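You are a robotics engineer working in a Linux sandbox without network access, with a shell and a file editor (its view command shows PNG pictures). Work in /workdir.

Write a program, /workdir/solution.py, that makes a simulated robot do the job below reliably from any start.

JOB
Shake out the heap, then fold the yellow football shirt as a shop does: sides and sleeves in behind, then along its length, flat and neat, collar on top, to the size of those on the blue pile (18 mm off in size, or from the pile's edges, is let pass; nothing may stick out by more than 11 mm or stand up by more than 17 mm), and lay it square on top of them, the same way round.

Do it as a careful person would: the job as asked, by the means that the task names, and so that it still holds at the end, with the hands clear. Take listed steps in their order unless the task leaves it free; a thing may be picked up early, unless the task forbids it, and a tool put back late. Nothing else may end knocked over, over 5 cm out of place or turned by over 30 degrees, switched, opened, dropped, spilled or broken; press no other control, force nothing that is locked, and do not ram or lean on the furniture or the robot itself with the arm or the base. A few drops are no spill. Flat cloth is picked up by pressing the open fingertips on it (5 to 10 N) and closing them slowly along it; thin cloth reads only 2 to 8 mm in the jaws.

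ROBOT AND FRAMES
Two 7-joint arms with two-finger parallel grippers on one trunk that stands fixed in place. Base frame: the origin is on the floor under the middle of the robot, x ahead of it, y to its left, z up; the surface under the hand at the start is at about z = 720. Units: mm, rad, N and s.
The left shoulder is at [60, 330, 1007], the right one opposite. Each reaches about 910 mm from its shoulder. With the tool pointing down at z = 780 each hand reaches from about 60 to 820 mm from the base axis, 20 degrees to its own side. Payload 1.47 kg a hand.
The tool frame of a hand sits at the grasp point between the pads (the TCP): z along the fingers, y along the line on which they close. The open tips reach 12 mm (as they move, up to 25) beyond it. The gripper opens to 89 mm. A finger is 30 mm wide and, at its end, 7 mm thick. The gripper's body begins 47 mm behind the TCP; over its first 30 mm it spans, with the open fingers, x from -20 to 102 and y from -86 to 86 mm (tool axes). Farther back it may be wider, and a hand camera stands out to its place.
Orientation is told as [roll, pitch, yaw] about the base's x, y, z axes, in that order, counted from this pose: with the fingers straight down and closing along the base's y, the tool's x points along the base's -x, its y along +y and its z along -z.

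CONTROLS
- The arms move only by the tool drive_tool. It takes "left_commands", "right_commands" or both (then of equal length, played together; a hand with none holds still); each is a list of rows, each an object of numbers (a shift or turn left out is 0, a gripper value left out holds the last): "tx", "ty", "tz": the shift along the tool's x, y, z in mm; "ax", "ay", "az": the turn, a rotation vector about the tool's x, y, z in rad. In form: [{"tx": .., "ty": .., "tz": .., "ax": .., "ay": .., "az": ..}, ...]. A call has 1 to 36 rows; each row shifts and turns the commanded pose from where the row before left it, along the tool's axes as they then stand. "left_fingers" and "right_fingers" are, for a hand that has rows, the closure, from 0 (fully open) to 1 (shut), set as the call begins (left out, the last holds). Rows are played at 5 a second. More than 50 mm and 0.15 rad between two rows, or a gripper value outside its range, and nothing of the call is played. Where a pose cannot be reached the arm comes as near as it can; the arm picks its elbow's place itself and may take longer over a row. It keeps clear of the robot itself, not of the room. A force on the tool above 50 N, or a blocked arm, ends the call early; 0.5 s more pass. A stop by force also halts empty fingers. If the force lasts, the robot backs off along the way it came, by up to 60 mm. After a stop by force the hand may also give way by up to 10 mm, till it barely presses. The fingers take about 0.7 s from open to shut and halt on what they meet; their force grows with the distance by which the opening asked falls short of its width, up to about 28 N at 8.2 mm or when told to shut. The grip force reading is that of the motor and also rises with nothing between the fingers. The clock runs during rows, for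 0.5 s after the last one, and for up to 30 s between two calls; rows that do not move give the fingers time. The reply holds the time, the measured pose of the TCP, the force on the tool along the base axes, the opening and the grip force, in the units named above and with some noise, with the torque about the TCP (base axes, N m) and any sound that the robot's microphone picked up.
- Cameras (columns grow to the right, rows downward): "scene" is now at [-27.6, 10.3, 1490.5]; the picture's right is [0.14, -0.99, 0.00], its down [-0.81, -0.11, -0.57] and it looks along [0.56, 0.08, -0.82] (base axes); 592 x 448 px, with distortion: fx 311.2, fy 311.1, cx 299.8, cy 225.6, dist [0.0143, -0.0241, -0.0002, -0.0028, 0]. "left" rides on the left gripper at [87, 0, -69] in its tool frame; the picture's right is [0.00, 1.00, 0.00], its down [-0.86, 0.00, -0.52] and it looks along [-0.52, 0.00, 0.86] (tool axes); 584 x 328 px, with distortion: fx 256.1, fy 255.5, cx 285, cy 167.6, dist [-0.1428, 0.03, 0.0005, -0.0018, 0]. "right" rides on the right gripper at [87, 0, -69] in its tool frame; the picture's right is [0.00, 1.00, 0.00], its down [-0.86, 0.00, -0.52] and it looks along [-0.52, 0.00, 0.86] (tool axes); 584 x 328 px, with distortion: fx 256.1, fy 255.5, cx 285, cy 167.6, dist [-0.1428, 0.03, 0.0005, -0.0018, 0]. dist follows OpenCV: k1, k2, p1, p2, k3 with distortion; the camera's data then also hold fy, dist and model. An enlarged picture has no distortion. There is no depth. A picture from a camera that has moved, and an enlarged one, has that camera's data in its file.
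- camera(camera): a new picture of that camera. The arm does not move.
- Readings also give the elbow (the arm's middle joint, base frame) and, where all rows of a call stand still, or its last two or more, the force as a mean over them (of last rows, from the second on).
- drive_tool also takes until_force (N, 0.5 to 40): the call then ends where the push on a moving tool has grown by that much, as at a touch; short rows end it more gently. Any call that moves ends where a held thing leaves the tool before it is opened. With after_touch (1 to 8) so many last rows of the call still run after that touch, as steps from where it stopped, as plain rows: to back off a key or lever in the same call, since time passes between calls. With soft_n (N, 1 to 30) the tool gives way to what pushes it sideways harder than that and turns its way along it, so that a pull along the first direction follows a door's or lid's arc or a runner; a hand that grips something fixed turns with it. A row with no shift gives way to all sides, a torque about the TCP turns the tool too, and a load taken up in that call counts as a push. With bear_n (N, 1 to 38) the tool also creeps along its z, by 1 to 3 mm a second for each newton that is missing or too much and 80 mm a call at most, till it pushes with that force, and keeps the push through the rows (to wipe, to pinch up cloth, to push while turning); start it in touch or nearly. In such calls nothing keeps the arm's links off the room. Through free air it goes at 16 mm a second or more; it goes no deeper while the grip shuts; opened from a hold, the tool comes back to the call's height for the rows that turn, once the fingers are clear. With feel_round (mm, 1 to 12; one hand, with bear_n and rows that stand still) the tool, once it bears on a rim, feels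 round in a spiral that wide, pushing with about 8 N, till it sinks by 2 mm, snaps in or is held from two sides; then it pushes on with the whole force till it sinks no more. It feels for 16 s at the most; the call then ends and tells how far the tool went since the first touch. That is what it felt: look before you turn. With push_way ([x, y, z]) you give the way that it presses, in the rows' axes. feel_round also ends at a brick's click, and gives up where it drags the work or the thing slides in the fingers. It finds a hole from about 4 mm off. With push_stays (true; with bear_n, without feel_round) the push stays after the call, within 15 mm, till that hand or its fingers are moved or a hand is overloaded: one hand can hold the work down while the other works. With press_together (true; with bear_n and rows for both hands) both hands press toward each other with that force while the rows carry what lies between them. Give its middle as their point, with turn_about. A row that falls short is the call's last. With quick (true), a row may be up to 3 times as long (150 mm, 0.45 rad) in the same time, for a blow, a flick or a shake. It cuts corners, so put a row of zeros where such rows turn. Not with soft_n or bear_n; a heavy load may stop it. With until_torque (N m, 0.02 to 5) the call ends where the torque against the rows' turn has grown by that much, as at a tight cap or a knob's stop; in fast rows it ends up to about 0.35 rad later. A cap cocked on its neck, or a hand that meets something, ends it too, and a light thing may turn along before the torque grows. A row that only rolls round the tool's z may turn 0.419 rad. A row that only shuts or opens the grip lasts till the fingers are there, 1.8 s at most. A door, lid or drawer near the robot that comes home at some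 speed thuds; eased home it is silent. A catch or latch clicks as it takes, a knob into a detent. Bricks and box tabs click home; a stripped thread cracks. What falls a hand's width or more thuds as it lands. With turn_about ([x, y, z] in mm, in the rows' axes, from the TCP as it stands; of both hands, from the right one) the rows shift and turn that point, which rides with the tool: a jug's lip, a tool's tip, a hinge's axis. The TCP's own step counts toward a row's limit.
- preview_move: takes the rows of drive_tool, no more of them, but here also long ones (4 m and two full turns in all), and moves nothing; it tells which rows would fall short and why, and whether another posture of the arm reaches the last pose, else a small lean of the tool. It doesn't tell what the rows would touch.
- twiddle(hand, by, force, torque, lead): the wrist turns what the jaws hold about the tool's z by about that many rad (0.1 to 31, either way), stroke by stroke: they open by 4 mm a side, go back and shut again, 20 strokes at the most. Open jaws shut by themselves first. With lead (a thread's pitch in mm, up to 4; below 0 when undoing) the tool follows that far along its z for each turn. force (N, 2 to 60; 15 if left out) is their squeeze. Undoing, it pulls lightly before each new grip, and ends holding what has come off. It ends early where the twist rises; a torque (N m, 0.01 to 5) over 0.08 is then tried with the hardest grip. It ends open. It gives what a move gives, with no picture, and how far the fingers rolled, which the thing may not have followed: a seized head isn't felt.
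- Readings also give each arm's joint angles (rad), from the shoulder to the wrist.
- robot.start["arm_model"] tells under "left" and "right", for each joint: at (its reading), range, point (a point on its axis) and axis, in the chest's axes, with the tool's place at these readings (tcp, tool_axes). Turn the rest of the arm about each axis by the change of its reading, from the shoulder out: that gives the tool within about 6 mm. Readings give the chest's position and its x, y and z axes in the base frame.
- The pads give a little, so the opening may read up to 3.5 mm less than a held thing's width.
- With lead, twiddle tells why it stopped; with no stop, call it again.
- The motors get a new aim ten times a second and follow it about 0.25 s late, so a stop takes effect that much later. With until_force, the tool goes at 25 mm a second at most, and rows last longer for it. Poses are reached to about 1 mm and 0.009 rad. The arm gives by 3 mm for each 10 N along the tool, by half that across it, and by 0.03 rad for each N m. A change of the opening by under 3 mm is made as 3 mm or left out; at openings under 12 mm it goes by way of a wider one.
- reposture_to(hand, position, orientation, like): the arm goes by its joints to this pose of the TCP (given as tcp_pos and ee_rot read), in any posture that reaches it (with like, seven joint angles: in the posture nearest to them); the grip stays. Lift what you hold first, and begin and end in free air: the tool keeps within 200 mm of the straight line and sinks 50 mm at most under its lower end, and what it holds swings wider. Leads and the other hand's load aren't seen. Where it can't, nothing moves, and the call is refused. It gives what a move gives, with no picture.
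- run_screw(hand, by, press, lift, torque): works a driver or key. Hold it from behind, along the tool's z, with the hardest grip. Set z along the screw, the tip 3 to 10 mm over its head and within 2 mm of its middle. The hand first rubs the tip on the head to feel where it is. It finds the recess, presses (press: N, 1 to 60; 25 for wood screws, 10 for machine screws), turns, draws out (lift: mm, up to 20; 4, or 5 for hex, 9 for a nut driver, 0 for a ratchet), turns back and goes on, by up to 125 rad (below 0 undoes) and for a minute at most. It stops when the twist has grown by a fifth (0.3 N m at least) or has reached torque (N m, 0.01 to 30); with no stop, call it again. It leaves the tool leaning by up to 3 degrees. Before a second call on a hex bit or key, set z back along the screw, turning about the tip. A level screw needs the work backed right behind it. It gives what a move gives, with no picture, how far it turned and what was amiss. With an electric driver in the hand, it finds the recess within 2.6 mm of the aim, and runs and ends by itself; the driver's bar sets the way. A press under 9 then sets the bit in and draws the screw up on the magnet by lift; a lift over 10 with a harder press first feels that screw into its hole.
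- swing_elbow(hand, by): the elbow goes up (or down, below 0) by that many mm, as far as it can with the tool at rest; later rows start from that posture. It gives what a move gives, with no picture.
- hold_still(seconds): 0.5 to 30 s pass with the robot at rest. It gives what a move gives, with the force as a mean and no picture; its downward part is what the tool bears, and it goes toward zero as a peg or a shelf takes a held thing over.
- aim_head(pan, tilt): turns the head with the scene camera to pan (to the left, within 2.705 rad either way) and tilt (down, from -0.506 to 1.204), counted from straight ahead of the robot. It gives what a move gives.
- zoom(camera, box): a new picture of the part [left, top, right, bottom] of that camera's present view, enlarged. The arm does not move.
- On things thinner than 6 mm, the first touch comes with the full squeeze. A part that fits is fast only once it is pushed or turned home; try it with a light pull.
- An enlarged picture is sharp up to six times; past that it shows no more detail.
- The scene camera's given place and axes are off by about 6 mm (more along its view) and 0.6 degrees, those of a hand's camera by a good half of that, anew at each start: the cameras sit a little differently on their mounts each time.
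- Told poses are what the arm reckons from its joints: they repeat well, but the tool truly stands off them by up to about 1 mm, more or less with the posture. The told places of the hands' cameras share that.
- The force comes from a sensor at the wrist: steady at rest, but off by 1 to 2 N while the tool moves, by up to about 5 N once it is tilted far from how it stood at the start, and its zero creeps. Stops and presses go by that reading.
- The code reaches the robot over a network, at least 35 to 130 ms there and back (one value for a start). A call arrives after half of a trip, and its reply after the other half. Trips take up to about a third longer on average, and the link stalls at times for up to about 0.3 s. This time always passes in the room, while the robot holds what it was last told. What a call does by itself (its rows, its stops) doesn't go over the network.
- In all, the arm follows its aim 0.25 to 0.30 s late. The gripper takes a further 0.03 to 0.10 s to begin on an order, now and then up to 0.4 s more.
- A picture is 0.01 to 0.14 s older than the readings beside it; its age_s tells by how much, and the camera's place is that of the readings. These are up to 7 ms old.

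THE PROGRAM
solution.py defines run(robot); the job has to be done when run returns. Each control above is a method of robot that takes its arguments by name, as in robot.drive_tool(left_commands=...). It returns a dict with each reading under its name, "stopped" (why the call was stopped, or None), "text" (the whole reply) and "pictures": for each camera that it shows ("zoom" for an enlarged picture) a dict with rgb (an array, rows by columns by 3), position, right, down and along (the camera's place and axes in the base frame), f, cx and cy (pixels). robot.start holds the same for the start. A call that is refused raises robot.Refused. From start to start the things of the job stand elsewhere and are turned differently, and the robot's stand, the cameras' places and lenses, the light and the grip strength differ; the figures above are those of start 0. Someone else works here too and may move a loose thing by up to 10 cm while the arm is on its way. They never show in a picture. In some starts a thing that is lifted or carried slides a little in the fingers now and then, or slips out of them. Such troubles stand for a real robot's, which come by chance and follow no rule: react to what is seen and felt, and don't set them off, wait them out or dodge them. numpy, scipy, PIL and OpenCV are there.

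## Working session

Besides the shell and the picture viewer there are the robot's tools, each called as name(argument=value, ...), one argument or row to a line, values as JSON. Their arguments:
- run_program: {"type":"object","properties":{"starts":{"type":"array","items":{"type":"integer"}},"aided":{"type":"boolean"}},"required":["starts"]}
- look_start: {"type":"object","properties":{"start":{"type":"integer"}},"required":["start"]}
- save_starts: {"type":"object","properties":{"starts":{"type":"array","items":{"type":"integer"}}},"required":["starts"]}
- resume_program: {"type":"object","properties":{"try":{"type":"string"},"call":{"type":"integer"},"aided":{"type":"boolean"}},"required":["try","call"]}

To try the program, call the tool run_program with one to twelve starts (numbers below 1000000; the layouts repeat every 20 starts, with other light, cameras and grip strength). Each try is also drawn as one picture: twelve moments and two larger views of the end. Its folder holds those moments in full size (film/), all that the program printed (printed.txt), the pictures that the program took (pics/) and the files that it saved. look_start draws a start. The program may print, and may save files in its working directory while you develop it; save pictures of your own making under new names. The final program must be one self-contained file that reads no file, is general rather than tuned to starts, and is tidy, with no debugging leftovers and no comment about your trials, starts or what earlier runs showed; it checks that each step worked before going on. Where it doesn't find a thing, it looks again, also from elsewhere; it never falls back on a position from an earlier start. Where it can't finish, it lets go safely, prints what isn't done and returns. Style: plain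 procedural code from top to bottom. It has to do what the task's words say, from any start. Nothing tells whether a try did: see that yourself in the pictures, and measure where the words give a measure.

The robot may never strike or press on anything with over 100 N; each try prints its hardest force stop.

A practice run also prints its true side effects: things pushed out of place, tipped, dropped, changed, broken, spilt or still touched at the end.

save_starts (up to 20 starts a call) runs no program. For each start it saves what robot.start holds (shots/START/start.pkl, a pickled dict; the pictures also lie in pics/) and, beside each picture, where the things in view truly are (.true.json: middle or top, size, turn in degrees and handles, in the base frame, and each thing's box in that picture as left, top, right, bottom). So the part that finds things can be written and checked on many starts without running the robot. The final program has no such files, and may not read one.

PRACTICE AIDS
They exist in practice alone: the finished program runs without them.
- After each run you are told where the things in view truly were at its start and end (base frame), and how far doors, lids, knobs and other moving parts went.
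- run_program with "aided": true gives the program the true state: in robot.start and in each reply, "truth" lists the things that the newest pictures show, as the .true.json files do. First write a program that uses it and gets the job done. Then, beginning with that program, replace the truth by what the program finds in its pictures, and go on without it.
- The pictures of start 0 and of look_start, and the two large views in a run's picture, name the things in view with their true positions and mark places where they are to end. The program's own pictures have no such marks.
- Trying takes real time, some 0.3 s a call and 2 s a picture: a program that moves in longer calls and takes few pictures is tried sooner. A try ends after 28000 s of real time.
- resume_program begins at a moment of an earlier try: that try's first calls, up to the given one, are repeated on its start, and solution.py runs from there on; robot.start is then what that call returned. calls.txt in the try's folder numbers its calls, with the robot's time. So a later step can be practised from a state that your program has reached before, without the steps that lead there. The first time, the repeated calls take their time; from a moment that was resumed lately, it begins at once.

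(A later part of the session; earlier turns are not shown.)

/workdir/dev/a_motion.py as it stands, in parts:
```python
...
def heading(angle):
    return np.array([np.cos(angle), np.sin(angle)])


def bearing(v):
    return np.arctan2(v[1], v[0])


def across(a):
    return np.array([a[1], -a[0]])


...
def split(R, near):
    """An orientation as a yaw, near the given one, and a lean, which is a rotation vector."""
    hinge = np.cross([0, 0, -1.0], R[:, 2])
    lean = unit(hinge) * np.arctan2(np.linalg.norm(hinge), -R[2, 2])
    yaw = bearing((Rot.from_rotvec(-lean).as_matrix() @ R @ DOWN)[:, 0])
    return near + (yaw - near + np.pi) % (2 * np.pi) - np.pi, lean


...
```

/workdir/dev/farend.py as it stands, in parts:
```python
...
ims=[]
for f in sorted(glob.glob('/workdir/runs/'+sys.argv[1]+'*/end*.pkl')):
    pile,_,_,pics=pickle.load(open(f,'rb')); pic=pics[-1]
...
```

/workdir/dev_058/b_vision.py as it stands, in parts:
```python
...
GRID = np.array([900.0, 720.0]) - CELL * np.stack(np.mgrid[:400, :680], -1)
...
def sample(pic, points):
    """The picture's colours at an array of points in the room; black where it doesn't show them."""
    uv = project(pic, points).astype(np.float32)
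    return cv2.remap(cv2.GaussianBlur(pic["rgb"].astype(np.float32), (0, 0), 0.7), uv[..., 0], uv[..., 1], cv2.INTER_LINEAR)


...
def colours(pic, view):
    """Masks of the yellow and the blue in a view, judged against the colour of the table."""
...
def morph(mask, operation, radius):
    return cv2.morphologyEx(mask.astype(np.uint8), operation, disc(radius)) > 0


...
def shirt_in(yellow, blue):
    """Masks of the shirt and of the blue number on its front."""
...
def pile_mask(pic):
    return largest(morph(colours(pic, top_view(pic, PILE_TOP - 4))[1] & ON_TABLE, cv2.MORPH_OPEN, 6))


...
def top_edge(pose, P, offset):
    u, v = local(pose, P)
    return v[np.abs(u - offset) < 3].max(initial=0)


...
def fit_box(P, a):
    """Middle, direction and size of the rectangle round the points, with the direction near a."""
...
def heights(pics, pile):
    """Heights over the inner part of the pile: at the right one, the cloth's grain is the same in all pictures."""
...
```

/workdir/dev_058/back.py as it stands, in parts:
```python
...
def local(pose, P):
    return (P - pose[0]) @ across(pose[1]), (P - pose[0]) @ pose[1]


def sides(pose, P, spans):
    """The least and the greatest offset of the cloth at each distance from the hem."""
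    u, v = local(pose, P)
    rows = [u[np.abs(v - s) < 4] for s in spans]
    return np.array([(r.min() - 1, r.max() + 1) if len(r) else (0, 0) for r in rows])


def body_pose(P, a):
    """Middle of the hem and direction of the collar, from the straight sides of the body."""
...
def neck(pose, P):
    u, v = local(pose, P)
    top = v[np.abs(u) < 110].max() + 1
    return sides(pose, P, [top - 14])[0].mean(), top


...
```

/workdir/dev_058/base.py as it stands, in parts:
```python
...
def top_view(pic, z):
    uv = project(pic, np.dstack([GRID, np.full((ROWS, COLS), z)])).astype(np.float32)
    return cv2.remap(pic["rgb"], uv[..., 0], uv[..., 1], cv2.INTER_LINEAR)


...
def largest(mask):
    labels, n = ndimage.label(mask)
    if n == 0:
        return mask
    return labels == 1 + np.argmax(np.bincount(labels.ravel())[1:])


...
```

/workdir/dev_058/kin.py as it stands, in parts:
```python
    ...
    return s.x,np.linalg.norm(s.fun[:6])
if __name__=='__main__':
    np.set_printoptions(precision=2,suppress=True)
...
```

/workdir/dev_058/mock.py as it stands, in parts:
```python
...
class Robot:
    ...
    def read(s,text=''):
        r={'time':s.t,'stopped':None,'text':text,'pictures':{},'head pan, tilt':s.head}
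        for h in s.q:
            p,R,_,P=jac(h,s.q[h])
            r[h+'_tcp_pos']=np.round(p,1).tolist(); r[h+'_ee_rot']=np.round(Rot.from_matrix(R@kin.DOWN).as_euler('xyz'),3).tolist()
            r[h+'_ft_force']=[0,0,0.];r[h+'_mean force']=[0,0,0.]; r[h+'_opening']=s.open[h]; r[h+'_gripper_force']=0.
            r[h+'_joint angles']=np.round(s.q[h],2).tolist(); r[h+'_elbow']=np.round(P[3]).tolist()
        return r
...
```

run_program(
  starts=[100,103,106,107,109,111,113,114,115,116,118,119],
)

```text
start 100: the program ran to its end; ended at 415 s after 233 calls; force stops 0; side effects: none; picture: runs/060_start100/film.png
truly, at the start (base frame, mm): yellow football shirt middle [451.0, 50.0, 755.0], its own corners (two of the hem, then the upper outer ends) [[532.0, 45.0, 722.0], [456.0, 27.0, 721.0], [434.0, 148.0, 721.0], [512.0, -23.0, 723.0]], the middle of its top edge [360.0, 103.0, 721.0], 17% lying open; folded blue shirt middle [477.0, -218.0, 751.0], turned -115.0 degrees; folded blue shirt middle [471.0, -220.0, 730.0], turned -118.0 degrees; leaflet middle [869.0, -360.0, 853.0], turned -90.0 degrees
truly, at the end (base frame, mm): yellow football shirt middle [471.0, -214.0, 773.0], its own corners (two of the hem, then the upper outer ends) [[622.0, -210.0, 762.0], [565.0, -319.0, 773.0], [503.0, -189.0, 767.0], [463.0, -267.0, 775.0]], the middle of its top edge [573.0, -273.0, 770.0], 28% lying open; folded blue shirt middle [477.0, -218.0, 751.0], turned -115.0 degrees; folded blue shirt middle [471.0, -220.0, 730.0], turned -118.0 degrees
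The shirt lies folded on the pile.

start 103: the program ran to its end; ended at 1150 s after 663 calls; force stops 0; side effects: none; picture: runs/060_start103/film.png
truly, at the start (base frame, mm): yellow football shirt middle [469.0, 70.0, 755.0], its own corners (two of the hem, then the upper outer ends) [[388.0, 74.0, 722.0], [464.0, 93.0, 721.0], [486.0, -28.0, 721.0], [408.0, 143.0, 723.0]], the middle of its top edge [560.0, 17.0, 721.0], 17% lying open; folded blue shirt middle [458.0, -282.0, 751.0], turned -118.0 degrees; folded blue shirt middle [453.0, -283.0, 730.0], turned -121.0 degrees
truly, at the end (base frame, mm): yellow football shirt middle [444.0, -276.0, 774.0], its own corners (two of the hem, then the upper outer ends) [[575.0, -294.0, 773.0], [536.0, -373.0, 772.0], [501.0, -270.0, 770.0], [428.0, -280.0, 771.0]], the middle of its top edge [551.0, -320.0, 774.0], 27% lying open; folded blue shirt middle [458.0, -282.0, 751.0], turned -118.0 degrees; folded blue shirt middle [453.0, -283.0, 730.0], turned -121.0 degrees
The shirt lies folded on the pile.

start 106: the program ran to its end; ended at 340 s after 185 calls; force stops 0; side effects: none; picture: runs/060_start106/film.png
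truly, at the start (base frame, mm): yellow football shirt middle [469.0, 70.0, 755.0], its own corners (two of the hem, then the upper outer ends) [[388.0, 74.0, 722.0], [464.0, 93.0, 721.0], [486.0, -28.0, 721.0], [408.0, 143.0, 723.0]], the middle of its top edge [560.0, 17.0, 721.0], 17% lying open; folded blue shirt middle [490.0, -333.0, 751.0], turned -107.0 degrees; folded blue shirt middle [486.0, -342.0, 730.0], turned -109.0 degrees
truly, at the end (base frame, mm): yellow football shirt middle [479.0, -336.0, 774.0], its own corners (two of the hem, then the upper outer ends) [[624.0, -318.0, 762.0], [576.0, -411.0, 767.0], [512.0, -323.0, 766.0], [478.0, -368.0, 779.0]], the middle of its top edge [595.0, -363.0, 770.0], 28% lying open; folded blue shirt middle [490.0, -333.0, 751.0], turned -107.0 degrees; folded blue shirt middle [486.0, -342.0, 730.0], turned -109.0 degrees
The shirt lies folded on the pile.

start 107: the program ran to its end; ended at 330 s after 185 calls; force stops 0; side effects: none; picture: runs/060_start107/film.png
truly, at the start (base frame, mm): yellow football shirt middle [469.0, 70.0, 755.0], its own corners (two of the hem, then the upper outer ends) [[388.0, 74.0, 722.0], [464.0, 93.0, 721.0], [486.0, -28.0, 721.0], [408.0, 143.0, 723.0]], the middle of its top edge [560.0, 17.0, 721.0], 17% lying open; folded blue shirt middle [478.0, -322.0, 751.0], turned -107.0 degrees; folded blue shirt middle [474.0, -330.0, 730.0], turned -109.0 degrees
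truly, at the end (base frame, mm): yellow football shirt middle [475.0, -327.0, 773.0], its own corners (two of the hem, then the upper outer ends) [[604.0, -334.0, 765.0], [578.0, -419.0, 771.0], [505.0, -307.0, 766.0], [471.0, -369.0, 775.0]], the middle of its top edge [591.0, -357.0, 773.0], 28% lying open; folded blue shirt middle [478.0, -322.0, 751.0], turned -107.0 degrees; folded blue shirt middle [474.0, -330.0, 730.0], turned -109.0 degrees
The shirt lies folded on the pile.

start 109: the program ran to its end; ended at 1896 s after 1080 calls; force stops 0; side effects: none; picture: runs/060_start109/film.png
truly, at the start (base frame, mm): yellow football shirt middle [469.0, 70.0, 755.0], its own corners (two of the hem, then the upper outer ends) [[388.0, 75.0, 722.0], [464.0, 93.0, 721.0], [486.0, -28.0, 721.0], [408.0, 143.0, 723.0]], the middle of its top edge [560.0, 17.0, 721.0], 17% lying open
truly, at the end (base frame, mm): yellow football shirt middle [588.0, -389.0, 774.0], its own corners (two of the hem, then the upper outer ends) [[709.0, -328.0, 769.0], [723.0, -466.0, 778.0], [612.0, -375.0, 772.0], [616.0, -418.0, 782.0]], the middle of its top edge [705.0, -369.0, 772.0], 27% lying open; folded blue shirt middle [602.0, -393.0, 751.0], turned -86.0 degrees
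Not done: it isn't of the pile's size

start 111: the program ran to its end; ended at 1491 s after 852 calls; force stops 0; side effects: none; picture: runs/060_start111/film.png
truly, at the start (base frame, mm): yellow football shirt middle [451.0, 50.0, 755.0], its own corners (two of the hem, then the upper outer ends) [[532.0, 45.0, 722.0], [456.0, 27.0, 721.0], [434.0, 148.0, 721.0], [512.0, -23.0, 723.0]], the middle of its top edge [360.0, 103.0, 721.0], 17% lying open; folded blue shirt middle [471.0, -205.0, 751.0], turned -74.0 degrees; folded blue shirt middle [474.0, -206.0, 730.0], turned -77.0 degrees
truly, at the end (base frame, mm): yellow football shirt middle [470.0, -203.0, 773.0], its own corners (two of the hem, then the upper outer ends) [[570.0, -114.0, 777.0], [611.0, -246.0, 770.0], [482.0, -177.0, 767.0], [502.0, -226.0, 782.0]], the middle of its top edge [584.0, -167.0, 771.0], 28% lying open; folded blue shirt middle [471.0, -204.0, 751.0], turned -74.0 degrees; folded blue shirt middle [474.0, -206.0, 730.0], turned -77.0 degrees
Not done: its edges aren't those of the pile

start 113: the program ran to its end; ended at 1024 s after 596 calls; force stops 0; side effects: none; picture: runs/060_start113/film.png
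truly, at the start (base frame, mm): yellow football shirt middle [469.0, 70.0, 755.0], its own corners (two of the hem, then the upper outer ends) [[388.0, 74.0, 722.0], [464.0, 93.0, 721.0], [486.0, -28.0, 721.0], [408.0, 143.0, 723.0]], the middle of its top edge [560.0, 17.0, 721.0], 17% lying open; folded blue shirt middle [560.0, -340.0, 751.0], turned -105.0 degrees; folded blue shirt middle [556.0, -350.0, 730.0], turned -108.0 degrees
truly, at the end (base frame, mm): yellow football shirt middle [536.0, -340.0, 774.0], its own corners (two of the hem, then the upper outer ends) [[683.0, -332.0, 770.0], [650.0, -443.0, 768.0], [567.0, -332.0, 766.0], [539.0, -379.0, 781.0]], the middle of its top edge [640.0, -381.0, 769.0], 27% lying open; folded blue shirt middle [560.0, -340.0, 751.0], turned -105.0 degrees; folded blue shirt middle [556.0, -350.0, 730.0], turned -108.0 degrees
The shirt lies folded on the pile.

start 114: the program ran to its end; ended at 1384 s after 779 calls; force stops 0; side effects: none; picture: runs/060_start114/film.png
truly, at the start (base frame, mm): yellow football shirt middle [451.0, 50.0, 755.0], its own corners (two of the hem, then the upper outer ends) [[532.0, 45.0, 722.0], [456.0, 27.0, 721.0], [434.0, 148.0, 721.0], [512.0, -23.0, 723.0]], the middle of its top edge [360.0, 103.0, 721.0], 17% lying open; folded blue shirt middle [484.0, -279.0, 751.0], turned -64.0 degrees; folded blue shirt middle [487.0, -286.0, 730.0], turned -66.0 degrees
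truly, at the end (base frame, mm): yellow football shirt middle [467.0, -285.0, 774.0], its own corners (two of the hem, then the upper outer ends) [[555.0, -162.0, 775.0], [615.0, -288.0, 770.0], [474.0, -248.0, 766.0], [492.0, -301.0, 777.0]], the middle of its top edge [563.0, -217.0, 771.0], 28% lying open; folded blue shirt middle [484.0, -279.0, 751.0], turned -64.0 degrees; folded blue shirt middle [487.0, -286.0, 730.0], turned -66.0 degrees
The shirt lies folded on the pile.

start 115: the program ran to its end; ended at 523 s after 300 calls; force stops 0; side effects: none; picture: runs/060_start115/film.png
truly, at the start (base frame, mm): yellow football shirt middle [451.0, 50.0, 755.0], its own corners (two of the hem, then the upper outer ends) [[532.0, 45.0, 722.0], [456.0, 27.0, 721.0], [434.0, 148.0, 721.0], [512.0, -23.0, 723.0]], the middle of its top edge [360.0, 103.0, 721.0], 17% lying open; folded blue shirt middle [446.0, -213.0, 751.0], turned -91.0 degrees; folded blue shirt middle [444.0, -222.0, 730.0], turned -93.0 degrees
truly, at the end (base frame, mm): yellow football shirt middle [428.0, -214.0, 773.0], its own corners (two of the hem, then the upper outer ends) [[562.0, -174.0, 774.0], [551.0, -281.0, 771.0], [436.0, -185.0, 770.0], [456.0, -256.0, 778.0]], the middle of its top edge [546.0, -208.0, 772.0], 28% lying open; folded blue shirt middle [446.0, -213.0, 751.0], turned -91.0 degrees; folded blue shirt middle [444.0, -222.0, 730.0], turned -93.0 degrees
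The shirt lies folded on the pile.

start 116: the program ran to its end; ended at 816 s after 460 calls; force stops 0; side effects: none; picture: runs/060_start116/film.png
truly, at the start (base frame, mm): yellow football shirt middle [469.0, 70.0, 755.0], its own corners (two of the hem, then the upper outer ends) [[388.0, 75.0, 722.0], [464.0, 93.0, 721.0], [486.0, -28.0, 721.0], [408.0, 143.0, 723.0]], the middle of its top edge [560.0, 17.0, 721.0], 17% lying open; folded blue shirt middle [474.0, -233.0, 751.0], turned -79.0 degrees; folded blue shirt middle [477.0, -235.0, 730.0], turned -81.0 degrees
truly, at the end (base frame, mm): yellow football shirt middle [463.0, -237.0, 773.0], its own corners (two of the hem, then the upper outer ends) [[575.0, -152.0, 773.0], [605.0, -256.0, 770.0], [462.0, -200.0, 777.0], [482.0, -267.0, 781.0]], the middle of its top edge [579.0, -226.0, 773.0], 28% lying open; folded blue shirt middle [474.0, -233.0, 751.0], turned -79.0 degrees; folded blue shirt middle [477.0, -235.0, 730.0], turned -81.0 degrees
The shirt lies folded on the pile.

start 118: the program ran to its end; ended at 405 s after 230 calls; force stops 0; side effects: none; picture: runs/060_start118/film.png
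truly, at the start (base frame, mm): yellow football shirt middle [451.0, 50.0, 755.0], its own corners (two of the hem, then the upper outer ends) [[532.0, 45.0, 722.0], [456.0, 27.0, 721.0], [434.0, 148.0, 721.0], [512.0, -23.0, 723.0]], the middle of its top edge [360.0, 103.0, 721.0], 17% lying open; folded blue shirt middle [454.0, -230.0, 751.0], turned -95.0 degrees; folded blue shirt middle [451.0, -243.0, 730.0], turned -98.0 degrees
truly, at the end (base frame, mm): yellow football shirt middle [450.0, -232.0, 773.0], its own corners (two of the hem, then the upper outer ends) [[585.0, -181.0, 774.0], [575.0, -310.0, 771.0], [468.0, -195.0, 769.0], [467.0, -268.0, 778.0]], the middle of its top edge [567.0, -231.0, 777.0], 28% lying open; folded blue shirt middle [454.0, -230.0, 751.0], turned -95.0 degrees; folded blue shirt middle [451.0, -243.0, 730.0], turned -98.0 degrees
The shirt lies folded on the pile.

start 119: the program ran to its end; ended at 380 s after 230 calls; force stops 0; side effects: none; picture: runs/060_start119/film.png
truly, at the start (base frame, mm): yellow football shirt middle [451.0, 50.0, 755.0], its own corners (two of the hem, then the upper outer ends) [[532.0, 45.0, 722.0], [456.0, 27.0, 721.0], [434.0, 148.0, 721.0], [512.0, -23.0, 723.0]], the middle of its top edge [360.0, 103.0, 721.0], 17% lying open; folded blue shirt middle [548.0, -313.0, 751.0], turned -95.0 degrees; leaflet middle [869.0, 410.0, 853.0], turned -90.0 degrees; folded blue shirt middle [545.0, -326.0, 730.0], turned -98.0 degrees
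truly, at the end (base frame, mm): yellow football shirt middle [540.0, -312.0, 774.0], its own corners (two of the hem, then the upper outer ends) [[666.0, -286.0, 772.0], [664.0, -379.0, 771.0], [568.0, -267.0, 777.0], [559.0, -358.0, 777.0]], the middle of its top edge [657.0, -325.0, 774.0], 26% lying open; folded blue shirt middle [548.0, -313.0, 751.0], turned -95.0 degrees; folded blue shirt middle [545.0, -326.0, 730.0], turned -98.0 degrees
The shirt lies folded on the pile.
```

```bash
cp /workdir/solution.py /workdir/dev/solution_060.py; cd /workdir/dev; cat pileview.py; ls ../runs/060_start116/pics | grep png | tr '\n' ' '; sed -n 1,12p ../runs/060_start116/calls.txt | cut -c1-200; cat ../runs/060_start116/pics/005_left.json
```

```text
import sys,glob,json
exec(open('/workdir/dev/a_motion.py').read()); exec(open('/workdir/dev/b_vision.py').read())
from PIL import Image
outs=[]
for s,c,yaw,e in ((74,(484,-279),26,(2.5,1.9)),(61,(509,-215),-3,(3.7,-3.3)),(67,(478,-322),-17,(2.35,-1.3))):
    f=sorted(glob.glob(f'/workdir/runs/057_start{s}/pics/*right.png'))[-1]
    pic=json.load(open(f[:-4]+'.json')); pic={k:np.array(v) if isinstance(v,list) else v for k,v in pic.items()}; pic['rgb']=np.array(Image.open(f).convert('RGB'))
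    pic['position']=pic['position']-[*e,0]
    V,U=np.meshgrid(np.arange(160,-160,-0.5),np.arange(-150,150,0.5),indexing='ij'); a=heading(np.radians(yaw))
    XY=np.array(c)+U[...,None]*across(a)+V[...,None]*a
    im=sample(pic,np.dstack([XY,np.full(U.shape,751.)])); im=(255*np.clip(im/np.percentile(im,95),0,1)**0.6).astype(np.uint8)
    cv2.rectangle(im,(300-215,320-244),(300+215,320+244),(255,0,0),1); outs.append(im)
Image.fromarray(np.hstack(outs)).save('/tmp/s.png')
000_left.png 000_right.png 000_scene.png 005_left.png 008_left.png 012_left.png 017_left.png 035_left.png 054_left.png 081_left.png 108_zoom.png 133_left.png 159_zoom.png 174_zoom.png 178_zoom.png 192_zoom.png 209_zoom.png 225_right.png 228_right.png 231_right.png 234_right.png 237_right.png 241_zoom.png 265_right.png 266_zoom.png 269_zoom.png 273_left.png 276_right.png 291_left.png 306_left.png 321_left.png 346_left.png 371_zoom.png 393_left.png 416_zoom.png 430_zoom.png 434_zoom.png 447_zoom.png 463_zoom.png 478_right.png 481_right.png 485_zoom.png 507_right.png 508_zoom.png 511_zoom.png 1 2.3 s reposture_to
2 6.3 s reposture_to
3 7.3 s drive_tool
4 7.5 s camera
5 9.8 s drive_tool
6 10.8 s drive_tool
7 10.9 s camera
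8 13.3 s drive_tool
9 14.4 s drive_tool
10 14.5 s camera
11 16.8 s reposture_to
12 17.6 s reposture_to
{"position": [527.6, 270.0, 1426.0], "right": [-0.0026, -1.0, 0.0009], "down": [-0.9811, 0.0027, 0.1935], "along": [-0.1935, -0.0004, -0.9811], "f": 256.1, "cx": 285.0, "cy": 167.6, "fy": 255.5, "dist": [-0.1428, 0.03, 0.0005, -0.0018, 0], "model": "radial", "age_s": 0.021}
```

```bash
cd /workdir/dev; cat > clean.py <<'E'
"""Re-measures the lays of a clean run from its pictures."""
import sys, glob, json, pickle, os, importlib.util, numpy as np, cv2
from PIL import Image
from multiprocessing import Pool
spec=importlib.util.spec_from_file_location('sol','/workdir/dev/solution_060.py'); m=importlib.util.module_from_spec(spec); spec.loader.exec_module(m)
np.set_printoptions(precision=0, suppress=True, linewidth=220)
def load(f,e=(0,0)):
    pic=json.load(open(f[:-4]+'.json')); pic={k:np.array(v) if isinstance(v,list) else v for k,v in pic.items()}; pic['rgb']=np.array(Image.open(f).convert('RGB'))
    pic['position']=pic['position']-[*e,0]; return pic
def cal(a,b,mask_of):
    t,s=(m.GRID[mask_of(load(f))] for f in (a,b)); sh=s.mean(0)-t.mean(0); return (sh+m.across(sh))/2
def one(d):
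    fs=sorted(glob.glob(d+'/pics/*.png'),key=lambda f:int(os.path.basename(f).split('_')[0]))[3:]
    kind=[os.path.basename(f).split('_')[1][:-4] for f in fs]
    eL=cal(fs[1],fs[2],m.shirt_mask); eR=None; out=[]; txt=''
    for i in range(len(fs)-2):
        if kind[i]=='zoom' and kind[i+1]=='right' and kind[i-1]=='zoom' and not (kind[i-2]=='right'):   # strip look, then pile
            j=i+1
            while j<len(fs) and kind[j]=='right': j+=1
            if eR is None: eR=cal(fs[j-3],fs[j-2],m.pile_mask)
            pile,*psz=m.fit_box(m.GRID[m.pile_mask(load(fs[j-1],eR))],m.heading(0))
            def pts(f,z):
                pic=load(f,eL); y,b=m.colours(pic,m.top_view(pic,z)); return m.GRID[m.shirt_in(y&m.ON_TABLE,b)[0]]
            P=pts(fs[i],728); pose=m.body_pose(P,m.heading(np.pi/2),410); t=m.sides(pose,P,[20,120,220,320,370,420]); nk=m.neck(pose,P)
            k=j
            while k+1<len(fs) and kind[k+1]=='zoom': k+=1
            Q=pts(fs[k],734); pp,*sz=m.fit_box(Q,m.heading(np.pi/2))
            txt+='%s strip %s neck %s packet %s at %s pile %s\n'%(d[-3:],np.ptp(t,axis=1),nk,np.array(sz),np.r_[pp[0],np.degrees(m.bearing(pp[1]))-90],np.r_[pile[0],np.degrees(m.bearing(pile[1])),psz])
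            if k+3<len(fs) and kind[k+1]=='right' and kind[k+2]=='zoom':
                pics=[load(fs[k+2],eR),load(fs[k+3],eR),load(fs[k+1],eR)]; pic=pics[2]
                n=len(out)+1; pickle.dump((pile,None,None,pics),open(d+'/end%d.pkl'%n,'wb'))
                y,b=m.colours(pic,m.top_view(pic,775)); mask=m.largest(m.morph(y&m.ON_TABLE,cv2.MORPH_OPEN,2)); G=m.GRID[mask]
                u,v=m.local(pile,G); beyond=np.array([-u.min(),u.max(),-v.min(),v.max()])-np.repeat(m.PILE_SIZE,2)/2
                fl=np.abs(m.sides(pile,G,range(-90,70,10)))-105.5; us=np.median(fl,0); poke=v.max()-np.percentile([m.top_edge(pile,G,o) for o in range(-90,91,10)],75)
                s=m.heights(pics[:2],pile); up=np.percentile(s,99)-np.median(s)
                F=('E' if np.abs([*beyond,*us]).max()>15 else '')+('S' if np.abs([beyond[:2].sum(),beyond[2:].sum(),us.sum()]).max()>16 else '')+('O' if max(*(fl.max(0)-us),poke)>11 else '')+('U' if up>16 else '')
                txt+='      lay%d L,R,near,far %s size %s usual %s bulge %s poke %.0f up %.0f  %s\n'%(n,beyond,np.array([np.ptp(u),np.ptp(v)]),us,fl.max(0)-us,poke,up,F or 'ok')
                out.append(dict(d=d,strip=t,nk=nk,sz=sz,pp=pp,pile=pile,beyond=beyond,us=us,bulge=fl.max(0)-us,poke=poke,up=up,eL=eL,eR=eR,P=P,Q=Q,G=G,psz=psz))
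    return 'errors %s %s\n'%(np.round(eL,1).tolist(),np.round(eR,1).tolist())+txt,out
if __name__=='__main__':
    with Pool(2) as p: res=p.map(one,sorted(glob.glob('/workdir/runs/'+sys.argv[1]+'*')),1)
    print(''.join(r[0] for r in res)); pickle.dump([o for r in res for o in r[1]],open('/tmp/lays_%s.pkl'%sys.argv[1],'wb'))
E
time python3 clean.py 060
```

```text
errors [2.1, 6.7] [2.6, 3.7]
100 strip [197. 201. 203. 205. 209. 205.] neck [  1. 485.] packet [211. 255.] at [479. 329.   0.] pile [ 476. -219.  -26.  210.  231.]
      lay1 L,R,near,far [ 4.  2. -4.  6.] size [217. 242.] usual [ 3. -3.] bulge [1. 5.] poke 3 up 8  ok
errors [-0.2, -4.3] [0.3, 3.5]
103 strip [187. 189. 189. 195. 205. 207.] neck [ -7. 472.] packet [210. 247.] at [482. 341.   5.] pile [ 457. -283.  -29.  207.  228.]
      lay1 L,R,near,far [1. 2. 4. 1.] size [214. 245.] usual [-5. -1.] bulge [6. 4.] poke 10 up 9  ok
errors [4.0, 2.8] [2.7, 3.1]
106 strip [194. 194. 196. 203. 211. 203.] neck [  6. 472.] packet [210. 251.] at [472. 328.   7.] pile [ 488. -333.  -17.  207.  229.]
      lay1 L,R,near,far [-2.  5. -1.  6.] size [214. 245.] usual [-5.  3.] bulge [3. 3.] poke 7 up 10  ok
errors [6.2, 2.8] [-1.6, 2.6]
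107 strip [197. 199. 201. 207. 215. 215.] neck [  1. 474.] packet [220. 252.] at [476. 323.   6.] pile [ 477. -323.  -17.  208.  230.]
      lay1 L,R,near,far [-4.  7. -8. 11.] size [214. 243.] usual [-5.  2.] bulge [1. 5.] poke 6 up 8  ok
errors [0.5, 2.1] [1.0, -2.6]
109 strip [201. 217. 213. 211. 209. 207.] neck [  3. 475.] packet [221. 251.] at [491. 325.  -2.] pile [ 600. -397.    4.  211.  235.]
      lay1 L,R,near,far [11. 12.  5. -0.] size [234. 245.] usual [10.  7.] bulge [2. 6.] poke 7 up 9  S
109 strip [201. 205. 209. 209. 209. 207.] neck [  0. 480.] packet [216. 258.] at [496. 325.  -1.] pile [ 600. -396.    4.  210.  234.]
      lay2 L,R,near,far [10.  3. -5. 16.] size [224. 251.] usual [ 9. -2.] bulge [1. 5.] poke 8 up 8  E
109 strip [203. 207. 209. 211. 215. 215.] neck [  7. 478.] packet [221. 249.] at [488. 324.   0.] pile [ 600. -397.    4.  210.  235.]
      lay3 L,R,near,far [10. 24.  7. -1.] size [245. 246.] usual [ 6. 14.] bulge [ 3. 10.] poke 8 up 10  ES
109 strip [199. 207. 205. 207. 213. 211.] neck [  7. 479.] packet [213. 249.] at [476. 320.   0.] pile [ 600. -397.    4.  210.  235.]
      lay4 L,R,near,far [13.  4.  3.  1.] size [228. 244.] usual [ 8. -0.] bulge [5. 5.] poke 6 up 8  S
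errors [2.4, -0.3] [5.0, -1.4]
111 strip [197. 207. 205. 207. 209. 207.] neck [  8. 467.] packet [213. 255.] at [476. 345.   0.] pile [ 470. -209.   16.  213.  236.]
      lay1 L,R,near,far [ 5. 11.  4.  2.] size [227. 246.] usual [4. 3.] bulge [2. 6.] poke 7 up 12  S
111 strip [204. 214. 214. 216. 218. 208.] neck [  1. 464.] packet [218. 255.] at [482. 339.  -5.] pile [ 470. -209.   16.  213.  237.]
      lay2 L,R,near,far [12.  7.  2.  7.] size [230. 248.] usual [10.  6.] bulge [3. 2.] poke 6 up 10  S
111 strip [205. 215. 221. 219. 225. 221.] neck [  5. 466.] packet [223. 243.] at [477. 321.   0.] pile [ 470. -209.   16.  213.  237.]
      lay3 L,R,near,far [24.  8.  3. 10.] size [243. 253.] usual [16.  5.] bulge [8. 3.] poke 9 up 9  ES
111 strip [203. 207. 207. 211. 213. 213.] neck [  4. 471.] packet [213. 252.] at [481. 330.  -3.] pile [ 470. -209.   16.  213.  237.]
      lay4 L,R,near,far [10.  6. -3. 18.] size [227. 255.] usual [8. 1.] bulge [3. 4.] poke 8 up 9  E
errors [4.2, -1.2] [0.0, -0.9]
113 strip [193. 193. 193. 197. 201. 203.] neck [ -2. 474.] packet [205. 251.] at [484. 339.   0.] pile [ 559. -340.  -16.  208.  230.]
      lay1 L,R,near,far [ 1.  5.  2. 15.] size [217. 257.] usual [-0. -8.] bulge [ 2. 13.] poke 16 up 8  ESO
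113 strip [191. 195. 193. 193. 195. 191.] neck [ -7. 472.] packet [203. 253.] at [489. 344.   0.] pile [ 558. -341.  -15.  208.  230.]
      lay2 L,R,near,far [-6.  6.  7. -3.] size [210. 244.] usual [-12.   1.] bulge [2. 5.] poke 3 up 14  ok
errors [4.4, -3.8] [-2.4, -3.0]
114 strip [191. 201. 197. 197. 197. 191.] neck [ -4. 481.] packet [199. 258.] at [485. 321.   2.] pile [ 482. -280.   25.  208.  229.]
      lay1 L,R,near,far [ 0. -9.  9. -1.] size [203. 248.] usual [ -1. -11.] bulge [2. 2.] poke 12 up 9  O
114 strip [200. 210. 216. 218. 220. 214.] neck [ 10. 476.] packet [224. 254.] at [475. 358.   6.] pile [ 484. -281.   27.  208.  229.]
      lay2 L,R,near,far [17.  0.  0.  0.] size [229. 241.] usual [13. -3.] bulge [5. 4.] poke 5 up 16  ESU
114 strip [189. 201. 203. 205. 209. 203.] neck [  8. 478.] packet [209. 246.] at [481. 325.   1.] pile [ 484. -282.   27.  208.  230.]
      lay3 L,R,near,far [10.  0.  6. -6.] size [222. 240.] usual [ 7. -8.] bulge [4. 6.] poke 4 up 10  ok
errors [-1.2, -0.6] [-7.0, 2.0]
115 strip [195. 205. 207. 211. 211. 211.] neck [ 11. 480.] packet [211. 253.] at [487. 320.   0.] pile [ 443. -215.    0.  203.  227.]
      lay1 L,R,near,far [ 4.  2.  3. -5.] size [216. 238.] usual [ 1. -2.] bulge [3. 2.] poke 5 up 8  ok
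errors [-1.0, -1.8] [5.7, 3.3]
116 strip [197. 205. 203. 201. 207. 199.] neck [-13. 473.] packet [214. 250.] at [497. 326.  -2.] pile [ 472. -236.   11.  210.  234.]
      lay1 L,R,near,far [ 7. 16.  6. -0.] size [235. 246.] usual [-1.  8.] bulge [5. 9.] poke 9 up 6  ES
116 strip [195. 203. 203. 203. 203. 199.] neck [ -2. 474.] packet [212. 254.] at [491. 328.  -2.] pile [ 472. -236.   11.  211.  234.]
      lay2 L,R,near,far [2. 5. 3. 5.] size [218. 248.] usual [0. 2.] bulge [2. 3.] poke 5 up 9  ok
errors [5.8, 1.6] [5.4, -2.1]
118 strip [197. 207. 209. 209. 207. 205.] neck [  3. 486.] packet [211. 257.] at [484. 318.   2.] pile [ 453. -232.   -5.  210.  232.]
      lay1 L,R,near,far [ 6.  2. -5. 12.] size [218. 247.] usual [ 4. -0.] bulge [2. 2.] poke 5 up 12  ok
errors [0.3, 3.5] [-0.2, -3.9]
119 strip [193. 193. 193. 195. 199. 203.] neck [ -4. 481.] packet [206. 253.] at [492. 318.   2.] pile [ 545. -313.   -5.  209.  232.]
      lay1 L,R,near,far [ 0. -2. -1.  5.] size [209. 244.] usual [ -2. -10.] bulge [2. 9.] poke 6 up 8  ok

real	0m15.618s
user	0m25.549s
sys	0m3.099s
```

```bash
cd /workdir/dev; cat > tops.py <<'E'
import sys, glob, pickle
exec(open('/workdir/dev/a_motion.py').read()); exec(open('/workdir/dev/b_vision.py').read())
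from PIL import Image
outs=[]
for f in sorted(glob.glob('/workdir/runs/'+sys.argv[1]+'*/end*.pkl')):
    pile,_,_,pics=pickle.load(open(f,'rb'))
    V,U=np.meshgrid(np.arange(155,-155,-1.0),np.arange(-145,145,1.0),indexing='ij')
    im=sample(pics[0],np.dstack([pile[0]+U[...,None]*across(pile[1])+V[...,None]*pile[1],np.full(U.shape,777.)]))
    im=np.clip(im*220/np.percentile(im[...,0],90),0,255).astype(np.uint8).copy()
    cv2.rectangle(im,(145-107,155-122),(145+107,155+122),(0,0,255),1); cv2.putText(im,f.split('start')[1][:-4],(3,14),0,0.5,(255,0,0),1); outs.append(im)
while len(outs)%6: outs.append(outs[0]*0)
Image.fromarray(np.vstack([np.hstack(outs[i:i+6]) for i in range(0,len(outs),6)])).save('/tmp/s.png')
E
python3 tops.py 060; python3 - <<'E'
import glob,os
d='/workdir/runs/060_start103'
fs=sorted(glob.glob(d+'/pics/*.png'),key=lambda f:int(os.path.basename(f).split('_')[0]))[3:]
print([os.path.basename(f)[:-4] for f in fs])
from PIL import Image,ImageDraw
fs=[f for f in fs if 'right' not in f]
W=Image.new('RGB',(7*280,((len(fs)+6)//7)*200))
for i,f in enumerate(fs):
    im=Image.open(f).convert('RGB'); im=(im.crop((120,10,470,260)) if 'left' in f else im).resize((280,200)); ImageDraw.Draw(im).text((3,3),os.path.basename(f),fill='red'); W.paste(im,(i%7*280,i//7*200))
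W.save('/tmp/o.png')
E
```

```text
['005_left', '008_left', '012_left', '016_left', '034_left', '052_left', '078_left', '096_left', '121_left', '148_zoom', '174_left', '198_zoom', '213_zoom', '236_left', '260_zoom', '274_zoom', '297_left', '320_zoom', '334_zoom', '356_left', '381_zoom', '395_zoom', '417_left', '441_zoom', '455_zoom', '476_left', '499_zoom', '513_zoom', '535_left', '558_zoom', '571_zoom', '594_left', '617_zoom', '630_zoom', '634_zoom', '648_zoom', '663_zoom', '678_right', '681_right', '684_right', '687_right', '690_right', '694_zoom', '716_right', '717_zoom', '720_zoom']
```

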